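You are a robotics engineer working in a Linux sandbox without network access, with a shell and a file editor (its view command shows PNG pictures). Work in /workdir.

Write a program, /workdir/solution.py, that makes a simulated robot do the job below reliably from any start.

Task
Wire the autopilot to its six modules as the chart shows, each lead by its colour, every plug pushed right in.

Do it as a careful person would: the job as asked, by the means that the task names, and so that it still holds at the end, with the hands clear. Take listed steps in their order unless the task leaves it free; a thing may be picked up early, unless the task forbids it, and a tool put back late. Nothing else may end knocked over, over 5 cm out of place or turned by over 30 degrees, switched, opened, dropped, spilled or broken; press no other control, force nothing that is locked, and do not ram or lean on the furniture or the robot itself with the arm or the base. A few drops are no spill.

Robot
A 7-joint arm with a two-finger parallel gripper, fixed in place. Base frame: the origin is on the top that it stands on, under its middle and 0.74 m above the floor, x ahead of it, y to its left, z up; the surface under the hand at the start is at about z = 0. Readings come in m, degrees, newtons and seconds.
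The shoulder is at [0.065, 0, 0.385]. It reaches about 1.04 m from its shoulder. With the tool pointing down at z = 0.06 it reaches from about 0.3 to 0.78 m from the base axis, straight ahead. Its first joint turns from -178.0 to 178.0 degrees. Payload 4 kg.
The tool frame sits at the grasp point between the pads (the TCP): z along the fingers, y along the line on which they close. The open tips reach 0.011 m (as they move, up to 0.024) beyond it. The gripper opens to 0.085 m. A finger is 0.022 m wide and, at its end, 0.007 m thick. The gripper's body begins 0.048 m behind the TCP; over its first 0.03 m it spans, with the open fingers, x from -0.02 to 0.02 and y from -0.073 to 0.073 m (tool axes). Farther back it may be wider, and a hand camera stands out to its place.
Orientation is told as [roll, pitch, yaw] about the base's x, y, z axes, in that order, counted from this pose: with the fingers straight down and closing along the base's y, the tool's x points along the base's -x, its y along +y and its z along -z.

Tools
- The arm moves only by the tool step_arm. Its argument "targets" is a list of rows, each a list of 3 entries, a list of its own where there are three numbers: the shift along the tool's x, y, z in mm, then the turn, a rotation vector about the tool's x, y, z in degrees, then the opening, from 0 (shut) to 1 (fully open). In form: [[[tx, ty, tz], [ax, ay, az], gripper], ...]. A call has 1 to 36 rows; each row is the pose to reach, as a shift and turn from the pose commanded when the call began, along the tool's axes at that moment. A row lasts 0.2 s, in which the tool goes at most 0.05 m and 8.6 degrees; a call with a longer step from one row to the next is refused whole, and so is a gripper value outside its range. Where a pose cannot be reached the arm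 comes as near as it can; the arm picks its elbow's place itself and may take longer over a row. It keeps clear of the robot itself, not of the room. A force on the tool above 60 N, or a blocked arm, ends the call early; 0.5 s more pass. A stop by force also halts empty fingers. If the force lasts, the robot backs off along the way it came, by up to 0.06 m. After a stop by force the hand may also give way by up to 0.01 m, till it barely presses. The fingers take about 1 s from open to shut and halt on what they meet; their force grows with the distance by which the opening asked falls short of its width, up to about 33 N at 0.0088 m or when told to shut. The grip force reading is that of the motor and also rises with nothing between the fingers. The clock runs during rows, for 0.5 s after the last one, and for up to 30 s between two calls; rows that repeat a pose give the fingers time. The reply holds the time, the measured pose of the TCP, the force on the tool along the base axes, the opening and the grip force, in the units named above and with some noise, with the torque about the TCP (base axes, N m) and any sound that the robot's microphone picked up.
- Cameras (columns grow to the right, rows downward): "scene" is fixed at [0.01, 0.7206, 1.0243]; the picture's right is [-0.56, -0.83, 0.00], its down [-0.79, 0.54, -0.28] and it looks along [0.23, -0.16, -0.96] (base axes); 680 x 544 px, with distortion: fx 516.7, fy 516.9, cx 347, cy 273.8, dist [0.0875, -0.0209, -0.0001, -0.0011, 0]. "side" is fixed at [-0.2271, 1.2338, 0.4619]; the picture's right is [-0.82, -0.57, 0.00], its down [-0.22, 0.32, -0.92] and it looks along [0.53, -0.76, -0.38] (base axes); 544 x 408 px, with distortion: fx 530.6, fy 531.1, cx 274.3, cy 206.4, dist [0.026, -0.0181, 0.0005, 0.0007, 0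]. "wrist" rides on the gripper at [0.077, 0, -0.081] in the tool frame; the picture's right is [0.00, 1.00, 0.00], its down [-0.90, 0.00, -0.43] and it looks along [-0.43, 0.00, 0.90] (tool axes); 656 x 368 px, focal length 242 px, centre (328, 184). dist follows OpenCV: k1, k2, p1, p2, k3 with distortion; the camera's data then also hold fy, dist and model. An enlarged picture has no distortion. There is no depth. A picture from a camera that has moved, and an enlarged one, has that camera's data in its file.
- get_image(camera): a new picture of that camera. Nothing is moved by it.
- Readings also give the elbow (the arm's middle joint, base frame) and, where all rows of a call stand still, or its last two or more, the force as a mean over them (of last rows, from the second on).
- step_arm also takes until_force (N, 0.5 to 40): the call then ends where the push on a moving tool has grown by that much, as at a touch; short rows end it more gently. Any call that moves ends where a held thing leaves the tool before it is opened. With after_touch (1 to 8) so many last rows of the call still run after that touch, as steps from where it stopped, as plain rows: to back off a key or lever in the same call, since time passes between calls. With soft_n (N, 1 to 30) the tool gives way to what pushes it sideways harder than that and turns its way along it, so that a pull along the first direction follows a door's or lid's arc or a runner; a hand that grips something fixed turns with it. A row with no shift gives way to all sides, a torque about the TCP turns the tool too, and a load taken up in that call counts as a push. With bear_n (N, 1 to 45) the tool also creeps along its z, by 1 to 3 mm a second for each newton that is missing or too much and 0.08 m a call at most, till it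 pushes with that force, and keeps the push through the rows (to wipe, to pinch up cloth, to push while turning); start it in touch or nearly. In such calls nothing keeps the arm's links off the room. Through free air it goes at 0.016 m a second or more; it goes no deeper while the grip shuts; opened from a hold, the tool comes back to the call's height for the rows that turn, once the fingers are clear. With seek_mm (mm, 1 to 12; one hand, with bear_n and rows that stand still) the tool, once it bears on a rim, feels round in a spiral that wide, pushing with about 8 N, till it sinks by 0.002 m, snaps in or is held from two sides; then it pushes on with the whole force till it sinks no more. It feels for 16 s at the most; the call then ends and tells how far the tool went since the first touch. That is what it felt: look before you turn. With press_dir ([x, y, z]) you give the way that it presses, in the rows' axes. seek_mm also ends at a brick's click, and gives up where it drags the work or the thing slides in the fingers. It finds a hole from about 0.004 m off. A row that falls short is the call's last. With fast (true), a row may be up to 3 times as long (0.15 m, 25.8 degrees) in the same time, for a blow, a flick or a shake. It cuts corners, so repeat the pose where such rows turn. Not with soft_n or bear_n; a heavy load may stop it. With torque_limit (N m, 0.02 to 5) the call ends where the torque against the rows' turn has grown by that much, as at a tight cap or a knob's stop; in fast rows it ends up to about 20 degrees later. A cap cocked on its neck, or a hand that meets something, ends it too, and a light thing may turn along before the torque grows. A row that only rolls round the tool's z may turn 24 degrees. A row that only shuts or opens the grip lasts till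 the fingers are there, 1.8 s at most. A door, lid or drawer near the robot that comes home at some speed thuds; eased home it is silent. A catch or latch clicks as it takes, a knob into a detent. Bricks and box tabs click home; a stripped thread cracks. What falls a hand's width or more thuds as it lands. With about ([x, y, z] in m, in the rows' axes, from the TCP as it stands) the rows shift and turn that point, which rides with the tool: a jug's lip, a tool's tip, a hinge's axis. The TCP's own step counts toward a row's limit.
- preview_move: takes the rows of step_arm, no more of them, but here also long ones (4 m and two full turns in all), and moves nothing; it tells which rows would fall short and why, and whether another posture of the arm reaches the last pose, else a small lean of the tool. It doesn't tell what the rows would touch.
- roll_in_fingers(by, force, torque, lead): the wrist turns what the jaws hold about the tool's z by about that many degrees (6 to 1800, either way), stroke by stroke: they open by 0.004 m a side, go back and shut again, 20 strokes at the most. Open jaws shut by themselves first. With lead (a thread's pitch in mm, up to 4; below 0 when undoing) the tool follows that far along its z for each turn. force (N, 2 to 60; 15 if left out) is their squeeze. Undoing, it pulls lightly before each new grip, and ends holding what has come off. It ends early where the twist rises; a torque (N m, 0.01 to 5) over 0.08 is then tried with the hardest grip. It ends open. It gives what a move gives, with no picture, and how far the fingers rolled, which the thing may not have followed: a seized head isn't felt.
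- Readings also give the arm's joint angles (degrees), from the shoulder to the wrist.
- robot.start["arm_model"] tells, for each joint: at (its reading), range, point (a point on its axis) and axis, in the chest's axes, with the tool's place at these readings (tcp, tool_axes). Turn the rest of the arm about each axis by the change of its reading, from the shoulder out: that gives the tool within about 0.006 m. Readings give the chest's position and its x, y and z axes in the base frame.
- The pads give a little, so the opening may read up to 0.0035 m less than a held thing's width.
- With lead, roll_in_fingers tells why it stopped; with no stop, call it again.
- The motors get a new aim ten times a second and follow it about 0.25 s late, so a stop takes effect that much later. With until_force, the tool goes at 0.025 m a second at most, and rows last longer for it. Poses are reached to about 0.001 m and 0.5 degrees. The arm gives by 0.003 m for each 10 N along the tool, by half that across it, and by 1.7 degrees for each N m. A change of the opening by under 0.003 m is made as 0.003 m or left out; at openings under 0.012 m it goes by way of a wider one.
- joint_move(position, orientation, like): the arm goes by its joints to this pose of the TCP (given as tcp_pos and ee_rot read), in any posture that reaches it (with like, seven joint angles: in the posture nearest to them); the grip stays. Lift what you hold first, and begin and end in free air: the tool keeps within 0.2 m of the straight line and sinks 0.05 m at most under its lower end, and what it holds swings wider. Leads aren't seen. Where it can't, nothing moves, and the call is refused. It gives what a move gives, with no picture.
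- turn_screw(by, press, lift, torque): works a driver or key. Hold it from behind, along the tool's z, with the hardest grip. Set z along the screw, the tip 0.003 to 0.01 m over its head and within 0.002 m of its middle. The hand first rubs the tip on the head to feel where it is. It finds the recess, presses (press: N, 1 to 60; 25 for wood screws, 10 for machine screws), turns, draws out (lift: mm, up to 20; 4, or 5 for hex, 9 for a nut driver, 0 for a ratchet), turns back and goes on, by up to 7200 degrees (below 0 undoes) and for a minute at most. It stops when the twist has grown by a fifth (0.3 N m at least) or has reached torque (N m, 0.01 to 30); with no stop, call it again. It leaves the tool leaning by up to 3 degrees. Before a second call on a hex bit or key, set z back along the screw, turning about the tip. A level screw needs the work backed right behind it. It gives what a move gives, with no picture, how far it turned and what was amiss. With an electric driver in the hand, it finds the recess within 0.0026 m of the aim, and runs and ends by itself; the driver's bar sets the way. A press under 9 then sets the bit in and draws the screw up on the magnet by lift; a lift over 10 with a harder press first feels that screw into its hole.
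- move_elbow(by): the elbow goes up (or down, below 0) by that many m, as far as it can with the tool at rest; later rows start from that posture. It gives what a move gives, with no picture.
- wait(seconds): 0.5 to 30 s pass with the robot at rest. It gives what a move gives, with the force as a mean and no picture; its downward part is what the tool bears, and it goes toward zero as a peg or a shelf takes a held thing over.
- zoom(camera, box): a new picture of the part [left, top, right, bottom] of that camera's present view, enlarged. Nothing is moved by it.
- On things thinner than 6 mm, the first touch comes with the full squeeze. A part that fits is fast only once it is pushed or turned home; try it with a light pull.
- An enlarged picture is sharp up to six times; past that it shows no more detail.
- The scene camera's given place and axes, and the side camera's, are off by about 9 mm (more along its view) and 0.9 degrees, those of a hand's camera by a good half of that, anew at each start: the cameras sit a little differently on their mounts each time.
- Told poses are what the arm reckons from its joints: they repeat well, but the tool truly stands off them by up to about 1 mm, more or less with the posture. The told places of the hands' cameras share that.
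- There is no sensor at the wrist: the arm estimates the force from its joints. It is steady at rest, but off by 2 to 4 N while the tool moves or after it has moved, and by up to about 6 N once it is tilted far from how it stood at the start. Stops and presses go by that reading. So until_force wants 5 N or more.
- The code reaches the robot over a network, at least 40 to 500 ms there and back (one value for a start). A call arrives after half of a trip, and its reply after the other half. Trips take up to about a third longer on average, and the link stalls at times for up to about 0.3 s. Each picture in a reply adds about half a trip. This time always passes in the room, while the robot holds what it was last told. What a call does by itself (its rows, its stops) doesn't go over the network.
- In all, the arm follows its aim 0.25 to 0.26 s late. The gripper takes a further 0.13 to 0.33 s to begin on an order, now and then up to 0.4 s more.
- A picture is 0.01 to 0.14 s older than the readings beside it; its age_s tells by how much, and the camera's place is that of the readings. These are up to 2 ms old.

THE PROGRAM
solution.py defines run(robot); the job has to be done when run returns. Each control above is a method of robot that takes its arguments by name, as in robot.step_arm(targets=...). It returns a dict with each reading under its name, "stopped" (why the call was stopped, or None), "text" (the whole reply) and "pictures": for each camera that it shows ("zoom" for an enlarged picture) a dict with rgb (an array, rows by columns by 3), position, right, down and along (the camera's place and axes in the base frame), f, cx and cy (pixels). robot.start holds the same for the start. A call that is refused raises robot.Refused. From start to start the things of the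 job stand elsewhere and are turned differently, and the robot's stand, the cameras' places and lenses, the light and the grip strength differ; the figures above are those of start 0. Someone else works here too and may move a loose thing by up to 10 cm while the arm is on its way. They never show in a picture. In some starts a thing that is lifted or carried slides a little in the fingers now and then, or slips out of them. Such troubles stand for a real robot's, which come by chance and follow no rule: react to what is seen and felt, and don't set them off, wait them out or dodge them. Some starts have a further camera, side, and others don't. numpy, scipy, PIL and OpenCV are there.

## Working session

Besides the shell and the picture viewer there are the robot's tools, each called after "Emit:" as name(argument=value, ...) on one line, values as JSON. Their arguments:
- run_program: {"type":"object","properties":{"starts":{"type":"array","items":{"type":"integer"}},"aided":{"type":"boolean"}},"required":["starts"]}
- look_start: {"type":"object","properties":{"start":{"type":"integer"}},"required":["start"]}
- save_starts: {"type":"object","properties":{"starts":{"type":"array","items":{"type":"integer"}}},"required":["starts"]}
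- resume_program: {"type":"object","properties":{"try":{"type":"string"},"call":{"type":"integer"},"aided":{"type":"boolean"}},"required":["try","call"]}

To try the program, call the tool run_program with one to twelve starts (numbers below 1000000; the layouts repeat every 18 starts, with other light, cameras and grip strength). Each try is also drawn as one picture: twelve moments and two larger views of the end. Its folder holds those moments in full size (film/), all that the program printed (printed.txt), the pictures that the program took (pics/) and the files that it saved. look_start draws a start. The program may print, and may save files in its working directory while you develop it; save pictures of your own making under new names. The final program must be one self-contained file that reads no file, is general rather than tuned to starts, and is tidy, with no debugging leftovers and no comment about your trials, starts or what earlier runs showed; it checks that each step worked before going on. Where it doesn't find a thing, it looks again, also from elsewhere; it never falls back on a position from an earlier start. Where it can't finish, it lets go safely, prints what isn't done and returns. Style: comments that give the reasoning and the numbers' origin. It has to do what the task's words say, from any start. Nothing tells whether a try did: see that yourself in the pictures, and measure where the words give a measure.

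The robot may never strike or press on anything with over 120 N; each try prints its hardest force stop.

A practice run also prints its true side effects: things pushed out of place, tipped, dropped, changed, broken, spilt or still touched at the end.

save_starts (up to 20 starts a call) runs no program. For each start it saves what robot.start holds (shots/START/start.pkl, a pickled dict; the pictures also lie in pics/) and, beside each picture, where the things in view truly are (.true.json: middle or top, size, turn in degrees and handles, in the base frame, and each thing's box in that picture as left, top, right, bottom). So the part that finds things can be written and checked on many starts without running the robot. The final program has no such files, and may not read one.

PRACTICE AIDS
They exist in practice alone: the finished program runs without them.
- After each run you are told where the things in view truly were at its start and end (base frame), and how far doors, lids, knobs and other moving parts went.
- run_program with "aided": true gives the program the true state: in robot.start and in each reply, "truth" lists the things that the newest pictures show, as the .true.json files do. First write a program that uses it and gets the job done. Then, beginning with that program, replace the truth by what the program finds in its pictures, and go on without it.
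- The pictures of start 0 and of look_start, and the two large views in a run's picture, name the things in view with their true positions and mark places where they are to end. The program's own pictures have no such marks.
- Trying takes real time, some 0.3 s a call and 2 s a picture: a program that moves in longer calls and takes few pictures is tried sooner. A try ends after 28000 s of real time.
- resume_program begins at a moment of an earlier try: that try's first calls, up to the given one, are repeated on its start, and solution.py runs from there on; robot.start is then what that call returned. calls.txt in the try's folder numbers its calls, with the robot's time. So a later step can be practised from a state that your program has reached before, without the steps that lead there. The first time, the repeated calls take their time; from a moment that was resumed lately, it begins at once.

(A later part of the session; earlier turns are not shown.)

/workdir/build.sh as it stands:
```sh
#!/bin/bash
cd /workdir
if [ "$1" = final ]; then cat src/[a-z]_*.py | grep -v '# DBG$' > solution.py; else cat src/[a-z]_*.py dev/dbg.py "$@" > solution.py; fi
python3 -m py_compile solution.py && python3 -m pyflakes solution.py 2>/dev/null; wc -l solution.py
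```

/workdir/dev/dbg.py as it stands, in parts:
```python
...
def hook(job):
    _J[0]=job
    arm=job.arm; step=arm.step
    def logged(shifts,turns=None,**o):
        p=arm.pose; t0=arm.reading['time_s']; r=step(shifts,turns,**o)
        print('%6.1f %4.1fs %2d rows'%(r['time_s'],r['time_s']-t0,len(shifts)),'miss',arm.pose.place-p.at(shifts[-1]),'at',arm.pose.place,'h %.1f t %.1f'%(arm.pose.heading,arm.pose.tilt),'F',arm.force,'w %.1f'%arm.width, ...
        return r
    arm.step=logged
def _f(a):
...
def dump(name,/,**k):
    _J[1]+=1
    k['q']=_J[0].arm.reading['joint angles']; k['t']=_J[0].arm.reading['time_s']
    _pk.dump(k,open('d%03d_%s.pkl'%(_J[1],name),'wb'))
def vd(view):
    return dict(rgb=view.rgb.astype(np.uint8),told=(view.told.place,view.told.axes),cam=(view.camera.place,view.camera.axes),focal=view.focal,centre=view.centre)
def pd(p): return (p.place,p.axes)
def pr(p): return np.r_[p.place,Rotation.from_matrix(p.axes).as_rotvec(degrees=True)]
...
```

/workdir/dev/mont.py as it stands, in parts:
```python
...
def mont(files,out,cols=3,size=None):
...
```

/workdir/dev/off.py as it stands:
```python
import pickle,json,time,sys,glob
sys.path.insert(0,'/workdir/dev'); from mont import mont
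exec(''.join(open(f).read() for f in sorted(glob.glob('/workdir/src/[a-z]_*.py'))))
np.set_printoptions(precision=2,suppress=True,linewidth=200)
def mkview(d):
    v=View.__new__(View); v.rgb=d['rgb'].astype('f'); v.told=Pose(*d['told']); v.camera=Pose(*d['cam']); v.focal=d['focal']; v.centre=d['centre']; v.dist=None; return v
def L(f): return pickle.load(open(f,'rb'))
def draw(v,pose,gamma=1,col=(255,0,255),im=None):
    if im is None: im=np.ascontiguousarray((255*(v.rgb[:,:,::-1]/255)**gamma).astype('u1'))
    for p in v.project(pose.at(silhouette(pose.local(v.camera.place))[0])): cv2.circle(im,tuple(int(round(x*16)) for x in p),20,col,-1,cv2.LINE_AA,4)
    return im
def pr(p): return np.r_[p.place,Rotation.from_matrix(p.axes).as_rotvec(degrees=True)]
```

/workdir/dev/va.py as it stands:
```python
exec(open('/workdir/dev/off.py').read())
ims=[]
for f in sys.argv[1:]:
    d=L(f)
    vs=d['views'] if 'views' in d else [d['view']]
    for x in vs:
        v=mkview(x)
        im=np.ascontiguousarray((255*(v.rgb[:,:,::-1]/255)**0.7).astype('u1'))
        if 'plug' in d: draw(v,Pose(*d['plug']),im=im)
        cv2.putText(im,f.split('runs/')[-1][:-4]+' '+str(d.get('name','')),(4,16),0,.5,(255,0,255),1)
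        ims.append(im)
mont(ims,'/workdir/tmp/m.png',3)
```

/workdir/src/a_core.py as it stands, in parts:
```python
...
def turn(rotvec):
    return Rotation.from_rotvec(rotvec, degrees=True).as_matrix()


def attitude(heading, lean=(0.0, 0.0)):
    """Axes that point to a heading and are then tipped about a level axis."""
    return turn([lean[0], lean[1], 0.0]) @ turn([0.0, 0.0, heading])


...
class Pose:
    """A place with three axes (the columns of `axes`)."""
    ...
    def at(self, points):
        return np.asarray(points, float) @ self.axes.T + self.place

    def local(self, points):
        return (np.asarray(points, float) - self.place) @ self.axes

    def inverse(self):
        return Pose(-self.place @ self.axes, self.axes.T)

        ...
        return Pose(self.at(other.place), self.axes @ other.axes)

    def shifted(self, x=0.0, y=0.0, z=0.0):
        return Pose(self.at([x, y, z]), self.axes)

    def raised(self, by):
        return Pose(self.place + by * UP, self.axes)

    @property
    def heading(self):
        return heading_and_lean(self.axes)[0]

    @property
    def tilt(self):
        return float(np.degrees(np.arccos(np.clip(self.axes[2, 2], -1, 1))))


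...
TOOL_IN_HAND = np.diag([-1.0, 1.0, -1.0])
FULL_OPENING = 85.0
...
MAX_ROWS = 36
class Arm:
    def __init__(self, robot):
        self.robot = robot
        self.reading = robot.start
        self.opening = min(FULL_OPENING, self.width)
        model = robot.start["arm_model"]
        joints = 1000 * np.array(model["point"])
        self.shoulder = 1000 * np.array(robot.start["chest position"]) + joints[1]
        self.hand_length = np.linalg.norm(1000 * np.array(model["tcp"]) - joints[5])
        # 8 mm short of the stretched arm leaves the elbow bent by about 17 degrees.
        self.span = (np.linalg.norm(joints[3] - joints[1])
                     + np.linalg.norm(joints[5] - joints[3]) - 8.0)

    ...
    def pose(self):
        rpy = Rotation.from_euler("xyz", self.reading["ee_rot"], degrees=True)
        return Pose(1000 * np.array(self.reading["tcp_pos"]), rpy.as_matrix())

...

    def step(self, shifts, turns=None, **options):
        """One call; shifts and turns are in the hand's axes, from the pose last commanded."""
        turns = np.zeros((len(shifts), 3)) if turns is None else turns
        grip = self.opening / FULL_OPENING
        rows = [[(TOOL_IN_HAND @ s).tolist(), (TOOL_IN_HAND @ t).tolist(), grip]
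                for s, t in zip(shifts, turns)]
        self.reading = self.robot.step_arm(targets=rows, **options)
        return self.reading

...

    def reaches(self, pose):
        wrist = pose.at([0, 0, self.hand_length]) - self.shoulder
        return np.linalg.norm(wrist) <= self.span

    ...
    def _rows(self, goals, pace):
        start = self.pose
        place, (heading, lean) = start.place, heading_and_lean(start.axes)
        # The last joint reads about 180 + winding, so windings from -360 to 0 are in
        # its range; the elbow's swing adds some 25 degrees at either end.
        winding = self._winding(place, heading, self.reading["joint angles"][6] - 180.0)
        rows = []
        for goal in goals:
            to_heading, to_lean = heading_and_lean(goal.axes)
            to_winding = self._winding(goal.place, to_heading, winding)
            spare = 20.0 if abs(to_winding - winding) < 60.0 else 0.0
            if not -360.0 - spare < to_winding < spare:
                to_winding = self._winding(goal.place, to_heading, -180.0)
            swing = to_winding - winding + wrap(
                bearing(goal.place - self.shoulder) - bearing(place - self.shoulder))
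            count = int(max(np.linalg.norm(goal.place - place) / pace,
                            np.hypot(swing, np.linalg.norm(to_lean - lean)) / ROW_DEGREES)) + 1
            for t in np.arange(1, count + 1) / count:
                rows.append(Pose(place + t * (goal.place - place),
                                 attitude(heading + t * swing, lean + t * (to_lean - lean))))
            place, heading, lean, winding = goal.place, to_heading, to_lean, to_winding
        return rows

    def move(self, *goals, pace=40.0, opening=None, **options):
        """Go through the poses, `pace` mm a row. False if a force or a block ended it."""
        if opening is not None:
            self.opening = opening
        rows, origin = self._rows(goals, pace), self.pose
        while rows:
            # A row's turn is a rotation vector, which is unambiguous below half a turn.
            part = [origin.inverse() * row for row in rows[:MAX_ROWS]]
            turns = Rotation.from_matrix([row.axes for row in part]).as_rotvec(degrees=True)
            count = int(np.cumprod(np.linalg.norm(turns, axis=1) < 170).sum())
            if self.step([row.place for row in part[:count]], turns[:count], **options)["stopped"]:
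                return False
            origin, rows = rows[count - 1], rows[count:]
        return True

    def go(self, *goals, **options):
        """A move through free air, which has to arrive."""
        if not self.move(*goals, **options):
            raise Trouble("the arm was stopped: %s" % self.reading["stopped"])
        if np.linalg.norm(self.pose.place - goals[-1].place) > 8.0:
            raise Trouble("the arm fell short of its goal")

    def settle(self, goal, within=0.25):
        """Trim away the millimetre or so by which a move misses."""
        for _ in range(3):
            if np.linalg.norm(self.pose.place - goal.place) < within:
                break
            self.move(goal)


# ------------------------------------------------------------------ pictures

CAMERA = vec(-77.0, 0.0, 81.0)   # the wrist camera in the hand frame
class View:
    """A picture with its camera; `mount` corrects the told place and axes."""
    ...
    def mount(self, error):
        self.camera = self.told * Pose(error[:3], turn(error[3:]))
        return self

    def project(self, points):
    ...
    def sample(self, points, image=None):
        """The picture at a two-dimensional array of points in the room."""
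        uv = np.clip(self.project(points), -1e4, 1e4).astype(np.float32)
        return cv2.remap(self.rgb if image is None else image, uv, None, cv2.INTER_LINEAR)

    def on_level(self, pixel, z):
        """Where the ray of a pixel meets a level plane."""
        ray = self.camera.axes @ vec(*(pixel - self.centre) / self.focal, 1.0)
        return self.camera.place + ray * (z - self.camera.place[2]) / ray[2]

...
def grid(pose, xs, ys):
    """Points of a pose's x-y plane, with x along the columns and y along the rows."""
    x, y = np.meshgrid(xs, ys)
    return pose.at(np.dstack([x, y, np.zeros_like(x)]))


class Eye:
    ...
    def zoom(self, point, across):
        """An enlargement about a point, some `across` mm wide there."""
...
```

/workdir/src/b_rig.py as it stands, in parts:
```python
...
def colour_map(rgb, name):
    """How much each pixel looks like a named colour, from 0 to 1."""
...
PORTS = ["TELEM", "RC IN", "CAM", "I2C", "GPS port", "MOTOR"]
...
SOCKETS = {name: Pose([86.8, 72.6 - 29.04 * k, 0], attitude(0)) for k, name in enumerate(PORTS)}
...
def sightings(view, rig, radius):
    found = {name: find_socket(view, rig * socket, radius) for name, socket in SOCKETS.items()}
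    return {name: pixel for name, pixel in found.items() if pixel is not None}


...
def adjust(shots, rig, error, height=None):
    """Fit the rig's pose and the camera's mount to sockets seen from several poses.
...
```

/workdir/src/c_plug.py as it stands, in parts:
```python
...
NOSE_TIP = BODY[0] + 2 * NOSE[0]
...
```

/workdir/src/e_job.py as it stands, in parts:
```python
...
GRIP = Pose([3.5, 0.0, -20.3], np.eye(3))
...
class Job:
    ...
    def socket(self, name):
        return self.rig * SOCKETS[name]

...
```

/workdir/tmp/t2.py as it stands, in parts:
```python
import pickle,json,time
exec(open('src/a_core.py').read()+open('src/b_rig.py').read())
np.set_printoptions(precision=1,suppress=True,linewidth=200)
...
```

```bash
cd /workdir && python3 - <<'E'
import re,numpy as np
np.set_printoptions(precision=2,suppress=True,linewidth=200)
for r in ('013_start4','013_start8'):
    M=[];F=[];T=[];N=[]
    for l in open(f'runs/{r}/moves.txt'):
        m=re.search(r'miss \[(.*?)\].*F \[(.*?)\]',l); M.append([float(x) for x in m[1].split()]); F.append([float(x) for x in m[2].split()]); T.append(float(l.split()[0])); N.append(int(re.search(r'(\d+) rows',l)[1]))
    M=np.array(M);F=np.array(F);T=np.array(T);N=np.array(N)
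    ok=(np.abs(M).max(1)<2.5)&(np.linalg.norm(F,axis=1)<5)&(N==1)
    a=ok[1:]&ok[:-1]
    print(r,'1-row std',M[ok].std(0),'autocorr',(M[1:][a]*M[:-1][a]).mean(0)/M[ok].var(0))
    print(np.cumsum(M[(T>43)&(T<53)],0).T)
    print(np.cumsum(M[(T>70)&(T<77)],0).T)
E
grep -n "aim CAM " runs/013_start4/log.txt; grep -E ' (6[89]|7[0-9])\.[0-9] s' runs/013_start4/calls.txt | tr '\n' ';'; grep -E ' 5(0[0-9]|1[0-9])\.[0-9] s' runs/013_start4/calls.txt | tr '\n' ';'
```

```text
013_start4 1-row std [0.56 0.5  0.43] autocorr [-0.32 -0.43 -0.27]
[[-0.6 -0.6 -0.4 -1.3 -1.  -0.5 -0.7 -1.  -0.1]
 [-0.4  0.5  0.6  0.2 -0.2  0.3 -0.  -0.1  0.2]
 [ 0.9 -0.1  0.7  0.3 -0.2  0.6 -0.1  0.2  0.5]]
[[ 0.3  0.4  0.   0.1  0.1]
 [ 0.4 -0.1  0.6  0.2 -0.1]
 [ 0.5 -0.3 -0.1 -0.5 -0.8]]
013_start8 1-row std [0.57 0.57 0.52] autocorr [-0.45 -0.22 -0.35]
[[ 0.9  0.  -0.2  0.7  0.3 -0.  -0.  -0. ]
 [-0.9 -0.6 -0.4 -0.  -0.5  0.4 -0.2 -0.2]
 [ 0.2 -0.3 -0.6 -0.4 -0.4 -0.6 -0.6 -0.7]]
[[-1.2  3.   3.7  3.3]
 [-1.6  2.5  4.7  4.5]
 [ 0.4  0.2  0.9  1. ]]
11:  69.0 aim CAM w 13.90 held [  4.4   0.  -20.6] -> [  5.1  -0.4 -20.4   0.    0.6   0.2] 0.22
39 69.0 s step_arm;40 69.1 s zoom;41 71.3 s step_arm;42 73.3 s step_arm;43 74.1 s step_arm;44 75.0 s step_arm;45 75.8 s step_arm;46 78.3 s step_arm;319 500.4 s step_arm;320 501.2 s step_arm;321 502.4 s step_arm;322 504.1 s step_arm;323 508.9 s step_arm;324 509.0 s zoom;325 510.9 s step_arm;326 512.9 s step_arm;327 513.7 s step_arm;328 514.6 s step_arm;329 515.4 s step_arm;330 517.8 s step_arm;331 519.5 s step_arm;
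```

```bash
cd /workdir && python3 - <<'E'
s=open('src/a_core.py').read()
s=s.replace('''        self.opening = min(FULL_OPENING, self.width)
''','''        self.opening = min(FULL_OPENING, self.width)
        self.commanded, self.arrivals = self.pose, 1
''')
i=s.index("    def step(self"); j=s.index("    def reaches")
s=s[:i]+'''    def step(self, rows, **options):
        """One call through the hand poses `rows`. False if a force or a block ended it."""
        steps = [self.commanded.inverse() * row for row in rows]
        targets = [[(TOOL_IN_HAND @ step.place).tolist(), (TOOL_IN_HAND @ step.rotvec).tolist(),
                    self.opening / FULL_OPENING] for step in steps]
        self.reading = self.robot.step_arm(targets=targets, **options)
        self.commanded = rows[-1]
        miss = self.commanded.inverse() * self.pose
        pressing = np.linalg.norm(self.force) > 4.5
        if self.reading["stopped"] or (not pressing and np.linalg.norm(miss.place) > 8.0):
            self.commanded, self.arrivals = self.pose, 1
        elif not pressing and self.in_free_air:
            # Rows count from the commanded pose, which no reply tells. Arrivals scatter
            # about it by some 0.4 mm, so their running mean keeps the reckoning true.
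            self.arrivals = min(self.arrivals + 1, 5)
            self.commanded = self.commanded * Pose(miss.place / self.arrivals,
                                                   turn(miss.rotvec / self.arrivals))
        return not self.reading["stopped"]

    def grip(self, opening):
        self.opening = opening
        self.step([self.commanded])
        return self.width

'''+s[j:]
s=s.replace("        start = self.pose\n        place,","        start = self.commanded\n        place,")
i=s.index("        rows, origin = self._rows"); j=s.index("    def go(self")
s=s[:i]+'''        rows = self._rows(goals, pace)
        while rows:
            # A row's turn is a rotation vector, which is unambiguous below half a turn.
            count = np.cumprod([np.linalg.norm((self.commanded.inverse() * row).rotvec) < 170
                                for row in rows[:MAX_ROWS]]).sum()
            if not self.step(rows[:count], **options):
                return False
            rows = rows[count:]
        return True

'''+s[j:]
i=s.index("    def settle"); j=s.index("\n# ------------------------------------------------------------------ pictures")
s=s[:i].rstrip()+"\n\n"+s[j:]
s=s.replace('''    @property
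    def heading(self):''','''    @property
    def rotvec(self):
        return Rotation.from_matrix(self.axes).as_rotvec(degrees=True)

    @property
    def heading(self):''')
s=s.replace('''        self.commanded, self.arrivals = self.pose, 1
        model''','''        self.commanded, self.arrivals, self.in_free_air = self.pose, 1, True
        model''')
open('src/a_core.py','w').write(s)
s=open('dev/dbg.py').read()
s=s.replace("def logged(shifts,turns=None,**o):","def logged(shifts,**o):").replace("r=step(shifts,turns,**o)","ok=step(shifts,**o); r=arm.reading").replace("arm.pose.place-p.at(shifts[-1])","arm.pose.place-shifts[-1].place").replace("        return r\n","        return ok\n").replace("'mean f',","'mean f','joints allow',")
open('dev/dbg.py','w').write(s)
E
cat > dev/model.py <<'E'
MODEL={'point':[[0.06, 0.0, -0.1283], [0.0654, -0.0005, 0.0], [0.0797, 0.0919, 0.1886], [0.0814, 0.1843, 0.3777], [0.0525, 0.357, 0.2645], [0.0409, 0.445, 0.2067], [0.0408, 0.4451, 0.0393]],'tcp': [0.0408, 0.4452, -0.1028]}
def resumed(robot,rig,error,opening):
    robot.start.setdefault('arm_model',MODEL)
    robot.start['pictures']=robot.get_image(camera='wrist')['pictures']
    job=Job(robot); hook(job); job.rig=job.bench=rig; job.eye.error=np.array(error,float); job.arm.opening=opening
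    return job
E
cat > dev/e6.py <<'E'
def run(robot):
    job=resumed(robot,Pose([300,400,30.7],attitude(0)),[-1.7,-0.2,-2.3,0.2,-0.6,0.5],0)
    arm=job.arm; s=job.socket('CAM'); held=Pose([4.4,0,-20.5],np.eye(3))
    def hand(d,z=0,p=0,y=0): return s.shifted(0,y,z)*Pose([0,0,0],turn([0,p,0]))*Pose([d-NOSE_TIP,0,0],np.eye(3))*held.inverse()
    arm.go(hand(-12).raised(30),hand(-12),pace=14)
    def pic():
        v=job.eye.zoom(arm.pose.at([12,0,-20]),70); dump('low',view=vd(v),hand=pd(arm.pose),rig=pd(job.rig),held=pd(held))
    pic()
    for z,p,y in ((0,0,0),(1,0,0),(-1,0,0),(1.7,0,0),(-1.7,0,0),(0,3,0),(0,-3,0),(0,6,0),(0,-6,0),(0,0,1.2),(0,0,-1.2)):
        arm.in_free_air=True
        arm.go(hand(-3,z,p,y),pace=4)
        arm.in_free_air=False
        out=[]
        for d in (7.7,15.5):
            arm.move(hand(d,z,p,y),pace=1.5)
            m=hand(0,z,p,y).inverse()*arm.pose
            out+=[pr(m)[[0,1,2,4]],arm.force,arm.reading.get('heard','-')]
            if m.place[0]<0.8: break
        arm.move(hand(-12,z,p,y),pace=2.5)
        print(z,p,y,*out,'| out %.1f'%(hand(0,z,p,y).inverse()*arm.pose).place[0],arm.reading.get('heard','-'))
    arm.go(hand(-12),pace=5); pic()
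E
./build.sh dev/model.py dev/e6.py
```

```text
877 solution.py
```

Emit:
resume_program(try="013_start4", call=40)

```text
start 4: the program ran to its end; ended at 161 s after 48 calls; force stops 0; side effects: rig blue lead b is still touched; picture: runs/014_start4/film.png
truly, at the start (base frame, m): red signal lead middle [0.3, 0.72, 0.011]; red plug middle [0.419, 0.72, 0.014], turned 90.0 degrees; red plug middle [0.18, 0.72, 0.014], turned 90.0 degrees; yellow signal lead middle [0.3, 0.185, 0.011]; yellow plug middle [0.419, 0.185, 0.014], turned 90.0 degrees; yellow plug middle [0.18, 0.185, 0.014], turned 90.0 degrees; blue signal lead middle [0.3, 0.615, 0.011]; blue plug middle [0.419, 0.615, 0.014], turned 90.0 degrees; blue plug middle [0.18, 0.615, 0.014], turned 90.0 degrees; green signal lead middle [0.3, 0.08, 0.011]; green plug middle [0.419, 0.08, 0.014], turned 90.0 degrees; green plug middle [0.18, 0.08, 0.014], turned 90.0 degrees; white signal lead middle [0.3, 0.133, 0.011]; white plug middle [0.419, 0.133, 0.014], turned 90.0 degrees; white plug middle [0.18, 0.133, 0.014], turned 90.0 degrees; purple signal lead middle [0.3, 0.667, 0.011]
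truly, at the end (base frame, m): red signal lead middle [0.3, 0.72, 0.011]; red plug middle [0.419, 0.72, 0.014], turned 89.0 degrees; red plug middle [0.18, 0.72, 0.014], turned 90.0 degrees; yellow signal lead middle [0.3, 0.185, 0.011]; yellow plug middle [0.419, 0.185, 0.014], turned 90.0 degrees; yellow plug middle [0.18, 0.185, 0.014], turned 90.0 degrees; blue signal lead middle [0.245, 0.398, 0.02]; blue plug middle [0.135, 0.358, 0.007], turned -67.0 degrees; blue plug middle [0.361, 0.414, 0.031], turned -90.0 degrees; green signal lead middle [0.3, 0.08, 0.011]; green plug middle [0.42, 0.08, 0.014], turned 90.0 degrees; green plug middle [0.181, 0.08, 0.014], turned 90.0 degrees; white signal lead middle [0.3, 0.133, 0.011]; white plug middle [0.42, 0.133, 0.014], turned 90.0 degrees; white plug middle [0.181, 0.133, 0.014], turned 90.0 degrees; purple signal lead middle [0.3, 0.667, 0.011]
0 0 0 [1.9 0.4 0.4 0.5] [-9.3 -0.8  2.8] - [7.2 0.7 0.3 0.7] [-10.9  -0.2   1.4] snap | out -11.6 pop
1 0 0 [ 1.7  0.5 -0.1  0.6] [-9.4 -0.2 -0.7] - [ 7.   0.4 -0.4  0.5] [-8.5 -1.3  0.1] snap | out -11.9 pop
-1 0 0 [2.7 0.5 1.5 0.1] [-7.7 -1.3  6.1] - [7.2 0.7 1.6 0.3] [-12.1  -0.3   5.5] snap | out -11.9 pop
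1.7 0 0 [ 1.6  0.2 -0.5  0.3] [-5.9 -0.1  0.6] - [ 7.5  0.5 -0.8  0.7] [-11.4   0.    0.6] snap | out -12.1 pop
-1.7 0 0 [0.6 0.2 0.1 0.6] [-9.9 -2.5  2.4] - | out -11.7 -
0 3 0 [2.1 0.4 1.  0.3] [-7.8 -2.3  4. ] - [7.4 0.6 1.  0.6] [-12.1  -2.3   3.6] snap | out -12.2 pop
0 -3 0 [2.4 0.8 0.8 0.5] [-6.2 -0.7  1.6] - [8.  0.5 1.  0.8] [-12.7  -2.8   1.1] snap | out -11.5 pop
0 6 0 [2.5 0.5 1.  0.4] [-9.  -1.1  2.2] - [4.4 0.9 1.1 1. ] [-17.   -2.    6.4] - | out -11.6 -
0 -6 0 [2.8 0.5 0.9 0.6] [-8.9 -2.   1.5] - [7.9 0.5 0.5 1. ] [-12.3  -0.3   0.3] snap | out -11.7 pop
0 0 1.2 [1.8 0.2 0.8 0.3] [-7.7 -0.3  3.4] - [ 2.9 -0.5  1.   1. ] [-17.2  -3.3   7.3] - | out -11.9 -
0 0 -1.2 [2.1 1.2 0.8 0.4] [-5.9  0.4  0.3] - [8.  1.5 0.7 0.5] [-10.7   2.9   0.5] snap | out -11.7 pop
```

```bash
cd /workdir && python3 dev/va.py runs/014_start4/*low.pkl $(ls runs/013_start4/*plug.pkl | sed -n '4p;14p')
```

```text
(no output)
```

View /workdir/tmp/m.png

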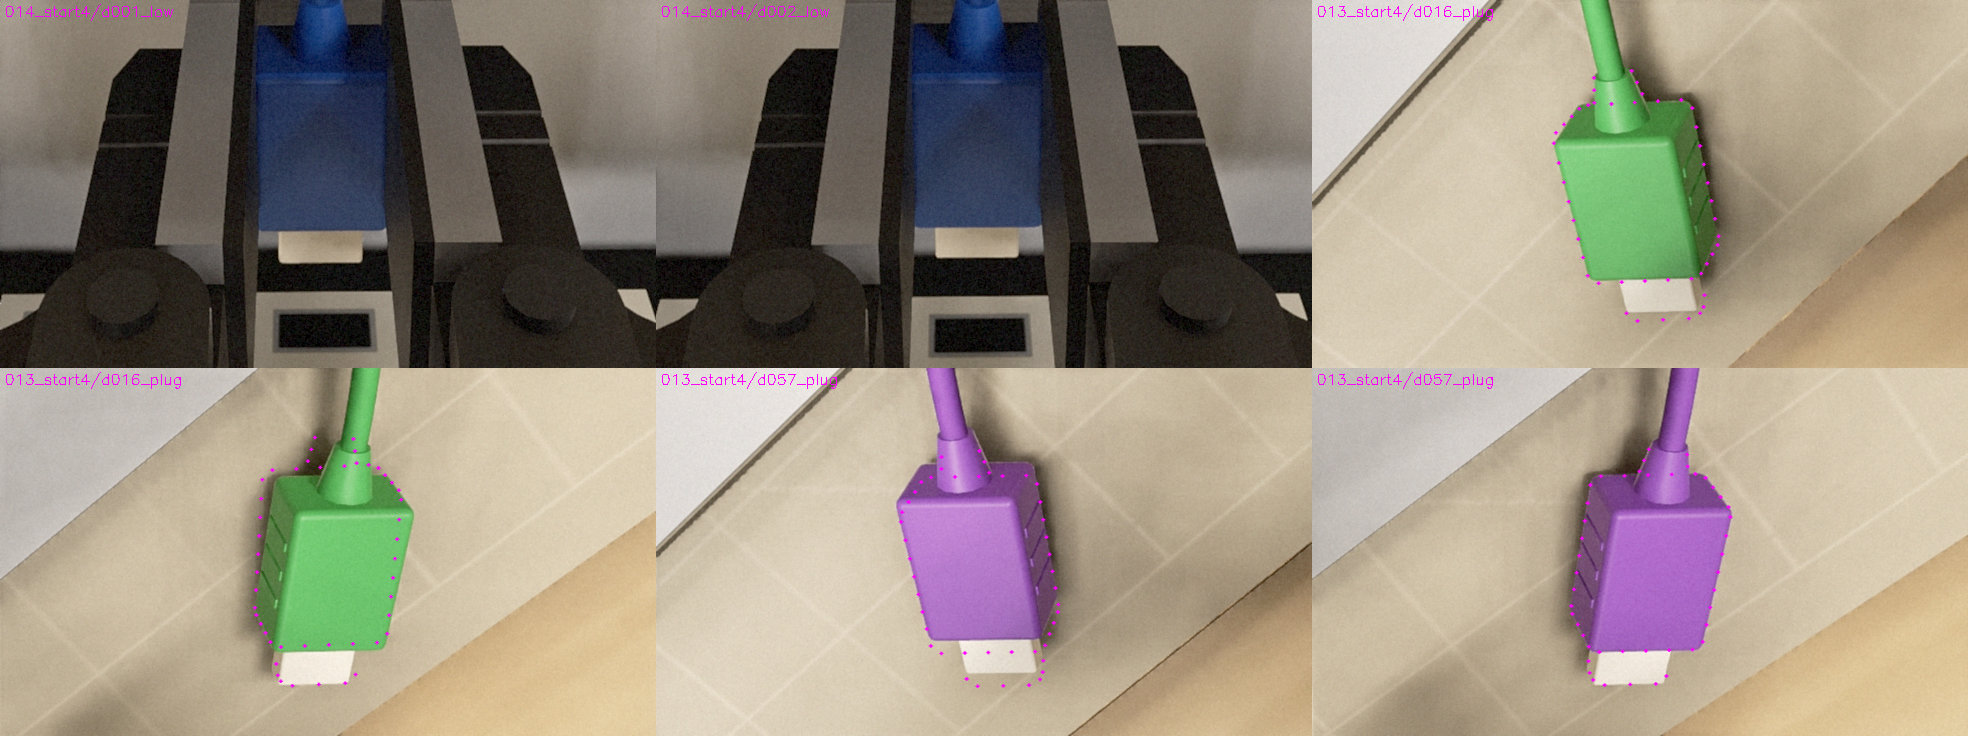

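```bash
cd /workdir && cat > tmp/design.py <<'E'
exec(open('dev/off.py').read())
st=L('shots/4/start.pkl')
class R: start=st
arm=Arm(R); first=View(st['pictures']['wrist']); inh=arm.pose.inverse()*first.told
def trial(plan,rng):
    err=np.r_[rng.normal(0,3,3),rng.normal(0,.35,3)]; shots=[]
    for x,y,z,h,names in plan:
        hand=Pose([x,y,z],attitude(h))
        v=copy.copy(first); v.told=hand*Pose(rng.normal(0,.25,3),turn(rng.normal(0,.04,3)))*inh; v.mount(err)
        seen={n:v.project(SOCKETS[n].place)+rng.normal(0,.15,2) for n in names}
        v.told=hand*inh; shots.append((v,seen))
    rig,e=adjust(shots,Pose([1,1,1],attitude(1)),np.zeros(6),rng.normal(0,.25))
    return np.r_[e-err,rig.place,rig.heading]
P=PORTS;Lm=['GPS','MODEM','RANGE'];Rm=['RECEIVER','ESC','CAMERA']
plans={'old':[(90,0,75,0,P),(15,0,60,0,P[1:5]),(-10,-100,70,-90,Rm),(-10,100,90,90,Lm)],
 'five':[(90,-65,75,0,P[1:]),(90,65,75,0,P[:5]),(15,0,60,0,P[1:5]),(-10,-100,70,-90,Rm),(-10,100,90,90,Lm)],
 'four':[(90,-75,75,0,P[1:]),(90,75,75,0,P[:5]),(15,0,60,0,P[1:5]),(-10,-100,70,-90,Rm)],
 'four+h':[(90,-75,75,0,P[1:]),(90,75,75,0,P[:5]),(15,0,60,0,P[1:5]),(60,0,200,0,P),(-10,-100,70,-90,Rm)],
 'fourb':[(90,-75,75,0,P[1:]),(90,75,75,0,P[:5]),(30,0,200,0,P),(-10,-100,70,-90,Rm)],
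 }
for k,p in plans.items():
    rng=np.random.default_rng(0); print(k,np.array([trial(p,rng) for _ in range(60)]).std(0))
E
python3 tmp/design.py
```

```text
old [0.5  0.81 0.29 0.24 0.14 0.19 0.18 0.21 0.23 0.21]
five [0.35 0.73 0.28 0.22 0.1  0.13 0.18 0.15 0.24 0.14]
four [0.41 0.88 0.32 0.27 0.1  0.11 0.23 0.23 0.25 0.14]
four+h [0.43 0.42 0.26 0.12 0.08 0.11 0.25 0.25 0.25 0.13]
fourb [0.44 0.48 0.33 0.14 0.09 0.15 0.22 0.22 0.25 0.18]
```

```bash
cd /workdir && cat > tmp/cal.py <<'E'
exec(open('dev/off.py').read())
def load(f):
    j=json.load(open(f[:-4]+'.json')); j['rgb']=cv2.imread(f)[:,:,::-1]; return j
for run,rig,err in (('013_start4',Pose([300,400,30.8],attitude(0)),[-1.7,-0.2,-2.3,0.2,-0.6,0.5]),('013_start8',Pose([530,-185,30.8],attitude(45)),[-2.9,-4.8,-1.2,-0.4,-0.1,-0.5])):
    shots=[];names=[]
    for f in sorted(glob.glob(f'runs/{run}/pics/*zoom.png')):
        j=load(f); v=View(j,np.array(err))
        seen=sightings(v,rig,4)
        if len(seen)>=2: shots.append((v,seen)); names.append((f[-12:-9],j.get('age_s'),len(seen)))
    r,e=adjust(shots,rig,np.array(err),30.8); print(run,len(shots),pr(r),e)
    for (v,seen),n in list(zip(shots,names))[:14]:
        v.mount(e)
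        d=np.array([v.on_level(p,r.place[2])-(r*SOCKETS[k]).place for k,p in seen.items()])@r.axes
        print('  ',n,r.local(v.camera.place).round(),d.mean(0)[:2],d.std(0)[:2])
E
python3 tmp/cal.py
```

```text
013_start4 13 [300.33 400.28  30.8    0.     0.    -0.13] [-1.56 -0.7  -2.01 -0.08 -0.42  0.79]
   ('006', 0.103, 6) [ 13.  -0. 157.] [-0.21 -0.15] [0.03 0.04]
   ('008', 0.105, 4) [-63.  -1. 141.] [-0.17  0.44] [0.02 0.02]
   ('010', 0.097, 3) [-12. -20. 152.] [-0.37 -0.25] [0.04 0.01]
   ('014', 0.13, 3) [ -9.  22. 170.] [-0.15 -0.23] [0.13 0.05]
   ('050', 0.119, 3) [ -4. -12. 163.] [0.22 0.19] [0.01 0.07]
   ('063', 0.097, 2) [ -5.  12. 154.] [0.06 0.07] [0.01 0.01]
   ('086', 0.115, 2) [-42. -26. 162.] [-0.46 -0.13] [0.01 0.03]
   ('119', 0.119, 3) [ -4.   8. 163.] [0.75 0.04] [0.02 0.12]
   ('171', 0.108, 2) [-37.  27. 163.] [0.01 0.02] [0.01 0.04]
   ('208', 0.098, 2) [ -3.  18. 163.] [-0.49 -0.02] [0.01 0.01]
   ('239', 0.107, 2) [ 19. -27. 163.] [0.84 0.56] [0.04 0.1 ]
   ('274', 0.123, 2) [ -2. -21. 163.] [ 1.2 -0.3] [0.02 0.01]
   ('305', 0.118, 2) [ 25.  25. 162.] [ 0.19 -0.3 ] [0.13 0.  ]
013_start8 13 [ 530.18 -185.09   30.8     0.      0.     44.86] [-2.5  -5.4  -0.91 -0.55 -0.02 -0.82]
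   ('008', 0.04, 6) [  7.   1. 154.] [ 0.11 -0.14] [0.   0.05]
   ('010', 0.046, 4) [-65.   3. 140.] [-0.55 -0.13] [0.01 0.03]
   ('014', 0.023, 3) [ -6. -18. 151.] [-0.27  0.26] [0.05 0.12]
   ('018', 0.034, 3) [ -7.  18. 170.] [-0.26  0.05] [0.09 0.03]
   ('046', 0.049, 4) [ -7. -12. 160.] [ 0.19 -0.03] [0.02 0.17]
   ('057', 0.032, 2) [ -7.  12. 151.] [0.32 0.12] [0.02 0.01]
   ('080', 0.025, 2) [-43. -24. 160.] [-0.27  0.07] [0.02 0.06]
   ('121', 0.027, 3) [ -7.   8. 160.] [-0.1  0. ] [0.03 0.01]
   ('155', 0.051, 2) [-39.  24. 160.] [-0.05 -0.07] [0.05 0.02]
   ('187', 0.031, 2) [ -7.  18. 159.] [0.53 0.12] [0.   0.04]
   ('216', 0.019, 2) [ 19. -23. 160.] [0.18 0.42] [0.05 0.03]
   ('256', 0.044, 2) [ -8. -21. 160.] [0.45 0.01] [0.02 0.01]
   ('287', 0.051, 2) [ 24.  25. 161.] [-0.23 -0.4 ] [0.   0.08]
```

```bash
cd /workdir && python3 - <<'E'
exec(open('dev/off.py').read())
ims=[]
for k in (21,22):
    d=L(f'runs/003_start4/v{k}.pkl'); p=d['pic']; print(np.array(d['tcp'])*1000,d['rot'],np.array(p['position'])*1000,p['f'])
    ims.append(cv2.rotate(p['rgb'][:,:,::-1].copy(),cv2.ROTATE_180))
mont(ims,'tmp/m.png',2)
E
```

```text
[419.8 400.3 300.7] [0.3, -24.8, -0.3] [315.9 400.3 342.3] 241.5
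[330.  399.6 319.9] [-0.1, -14.9, 0.0] [234.9 399.9 378.6] 241.5
```

View /workdir/tmp/m.png

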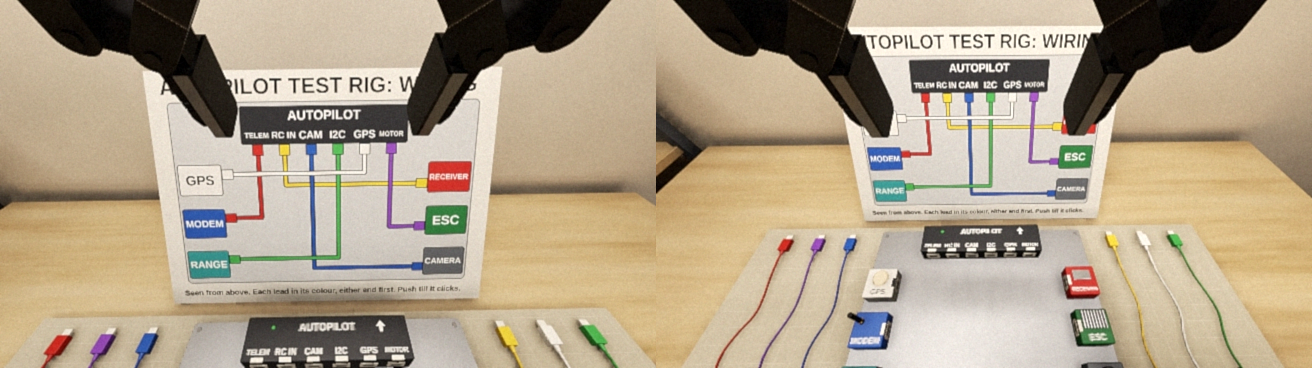

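```bash
cd /workdir && cat > tmp/ch.py <<'E'
exec(open('dev/off.py').read())
err=np.array([-1.56,-0.7,-2.01,-0.08,-0.42,0.79]); rig=Pose([300,400,30.8],np.eye(3))
vs=[View(L(f'runs/003_start4/v{k}.pkl')['pic'],err) for k in (21,22)]+[mkview(L('runs/013_start4/d060_end.pkl')['view'])]
def chart(x,lean): return rig*Pose([x,0,-27],turn([0,lean-90,0]))
xs=np.arange(330,-10,-1.);ys=np.arange(230,-230,-1.)
def rect(v,c): return v.sample(grid(c,xs,ys)).transpose(1,0,2)
best=[]
for x in np.arange(156,180,2):
  for lean in np.arange(26,46,1):
    a,b,c=[cv2.GaussianBlur(rect(v,chart(x,lean)),(0,0),1.5) for v in vs]
    n=lambda p,q:np.corrcoef(p.ravel(),q.ravel())[0,1]
    best.append((n(a[130:320,130:330],b[130:320,130:330])+n(a[210:320,150:310],c[210:320,150:310]),x,lean))
print(sorted(best)[-4:]); _,x,lean=max(best)
im=cv2.resize(rect(vs[0],chart(x,lean))[:,:,::-1].astype('u1'),None,fx=2,fy=2)
for u in range(0,331,20): cv2.putText(im,str(u),(0,int((330-u)*2)+4),0,.4,(255,0,255)); cv2.line(im,(30,(330-u)*2),(40,(330-u)*2),(255,0,255))
for w in range(-220,221,20): cv2.putText(im,str(w),(int((230-w)*2)-10,12),0,.35,(255,0,255)); cv2.line(im,((230-w)*2,14),((230-w)*2,24),(255,0,255))
cv2.imwrite('tmp/m.png',im)
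top=rect(vs[0],chart(x,lean))
for name in ('red','green','blue','teal','dark','yellow','purple'):
    m=(colour_map(top,name)>.5).astype('u1'); m=cv2.morphologyEx(m,cv2.MORPH_OPEN,np.ones((8,8)))
    n,_,st,c=cv2.connectedComponentsWithStats(m)
    print(name,[(round(330-(s[1]+s[3]/2)),round(230-(s[0]+s[2]/2)),int(s[3]),int(s[2])) for s in st[1:]])
E
python3 tmp/ch.py
```

```text
[(np.float64(1.7780787998828353), np.int64(172), np.int64(28)), (np.float64(1.7782742080483542), np.int64(172), np.int64(27)), (np.float64(1.7798182470919692), np.int64(174), np.int64(27)), (np.float64(1.7811098722800025), np.int64(174), np.int64(26))]
red [(206, 78, 14, 12), (180, -156, 15, 53), (157, -157, 16, 52), (119, 120, 12, 13)]
green [(206, -18, 15, 13), (110, -158, 39, 53), (60, 122, 12, 15)]
blue [(206, 14, 13, 11), (124, 154, 14, 52), (100, 154, 15, 53), (44, -126, 10, 14)]
teal [(66, 156, 13, 53), (40, 156, 15, 53)]
dark [(276, 164, 108, 132), (272, -66, 117, 324)]
yellow [(205, 46, 10, 9), (161, -124, 8, 11)]
purple [(206, -82, 13, 11), (104, -124, 11, 14)]
```

View /workdir/tmp/m.png

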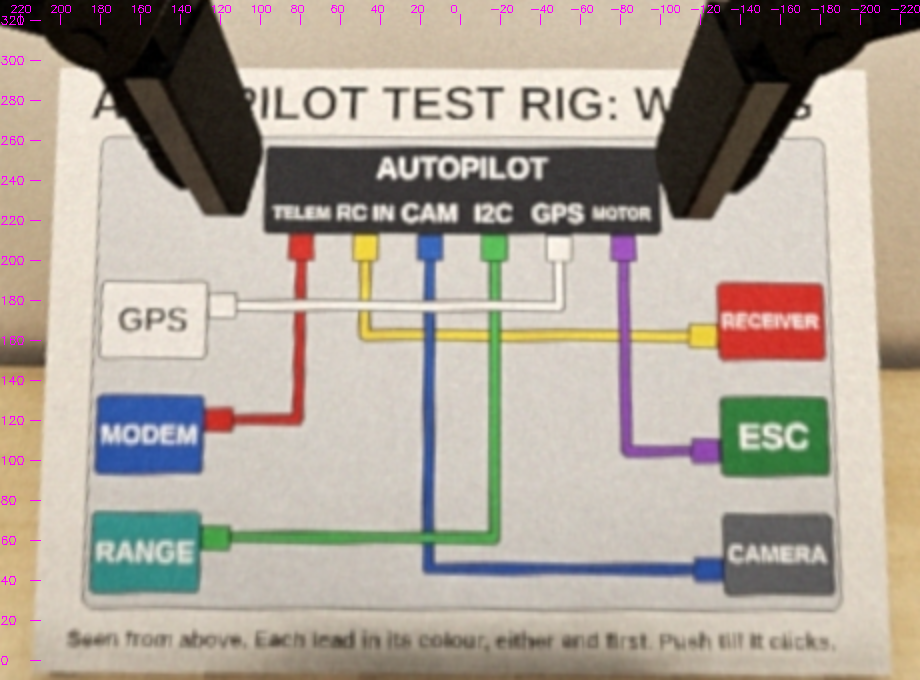

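```bash
cd /workdir && cat > dev/e6.py <<'E'
def run(robot):
    job=resumed(robot,Pose([301,400,30.7],attitude(0)),[-1.56,-0.7,-2.01,-0.08,-0.42,0.79],0)
    arm=job.arm; rig=job.rig; s=job.socket('MODEM'); held=GRIP
    start=arm.pose; print(pr(rig.inverse()*start))
    def P(x,y,z,h): return rig*Pose([x,y,z],attitude(h))
    def pic(n):
        v=View(robot.get_image(camera='side')['pictures']['side']); u,w=v.project(rig.at([0,40,10]))
        z=robot.zoom(camera='side',box=[int(u-60),int(w-45),int(u+60),int(w+45)])['pictures']['zoom']; dump('side',view=vd(View(z)),name=n)
    pre=s.shifted(-9-NOSE_TIP)*held.inverse()
    up=Pose(start.place+[8,3,45],attitude(start.heading))
    arm.go(start.raised(20),up,pace=15)
    for n,path in (('J',[P(-80,-15,45,90),P(-10,0,45,90),pre.shifted(-20,0,15)]),
                   ('J2',[P(-70,-30,45,90),P(0,-45,40,90),pre.shifted(-20,0,15)]),
                   ('high',[P(-70,-20,90,90),P(-10,0,110,90),pre.shifted(-40,0,50)])):
        arm.go(*path[:2],pace=20); pic(n+' mid')
        arm.go(path[2],pre,pace=15); pic(n+' end')
        dump('wrist',view=vd(job.eye.zoom(arm.pose.at([-20,0,-20]),250)),name=n)
        arm.go(*path[::-1],up,pace=25)
E
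./build.sh dev/model.py dev/e6.py
```

```text
874 solution.py
```

Emit:
resume_program(try="013_start4", call=322)

```text
start 4: the program ran to its end; ended at 554 s after 26 calls; force stops 0; side effects: rig red lead a is still touched; picture: runs/015_start4/film.png
truly, at the start (base frame, m): red signal lead middle [0.3, 0.72, 0.011]; red plug middle [0.419, 0.72, 0.014], turned 90.0 degrees; red plug middle [0.18, 0.72, 0.014], turned 90.0 degrees; yellow signal lead middle [0.3, 0.185, 0.011]; yellow plug middle [0.419, 0.185, 0.014], turned 90.0 degrees; yellow plug middle [0.18, 0.185, 0.014], turned 90.0 degrees; blue signal lead middle [0.3, 0.615, 0.011]; blue plug middle [0.419, 0.615, 0.014], turned 90.0 degrees; blue plug middle [0.18, 0.615, 0.014], turned 90.0 degrees; green signal lead middle [0.3, 0.08, 0.011]; green plug middle [0.419, 0.08, 0.014], turned 90.0 degrees; green plug middle [0.18, 0.08, 0.014], turned 90.0 degrees; white signal lead middle [0.3, 0.133, 0.011]; white plug middle [0.419, 0.133, 0.014], turned 90.0 degrees; white plug middle [0.18, 0.133, 0.014], turned 90.0 degrees; purple signal lead middle [0.3, 0.667, 0.011]
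truly, at the end (base frame, m): red signal lead middle [0.27, 0.438, 0.037]; red plug middle [0.164, 0.398, 0.059], turned -61.0 degrees; red plug middle [0.381, 0.473, 0.031], turned -90.0 degrees; yellow signal lead middle [0.32, 0.387, 0.025]; yellow plug middle [0.381, 0.443, 0.031], turned 90.0 degrees; yellow plug middle [0.346, 0.289, 0.031], turned -178.0 degrees; blue signal lead middle [0.278, 0.381, 0.023]; blue plug middle [0.235, 0.289, 0.031], turned 0.0 degrees; blue plug middle [0.381, 0.414, 0.031], turned -90.0 degrees; green signal lead middle [0.281, 0.415, 0.025]; green plug middle [0.236, 0.512, 0.031], turned 0.0 degrees; white signal lead middle [0.326, 0.408, 0.026]; white plug middle [0.346, 0.512, 0.031], turned 0.0 degrees; purple signal lead middle [0.3, 0.667, 0.011]; purple plug middle [0.419, 0.667, 0.014], turned 90.0 degrees; purple plug middle [0.18, 0.667, 0.014], turned 90.0 degrees
[-138.    -0.5    6.7    9.3    2.6 -150.3]
```

```bash
cd /workdir; python3 dev/va.py $(ls -d runs/015*)/d*.pkl
```

```text
(no output)
```

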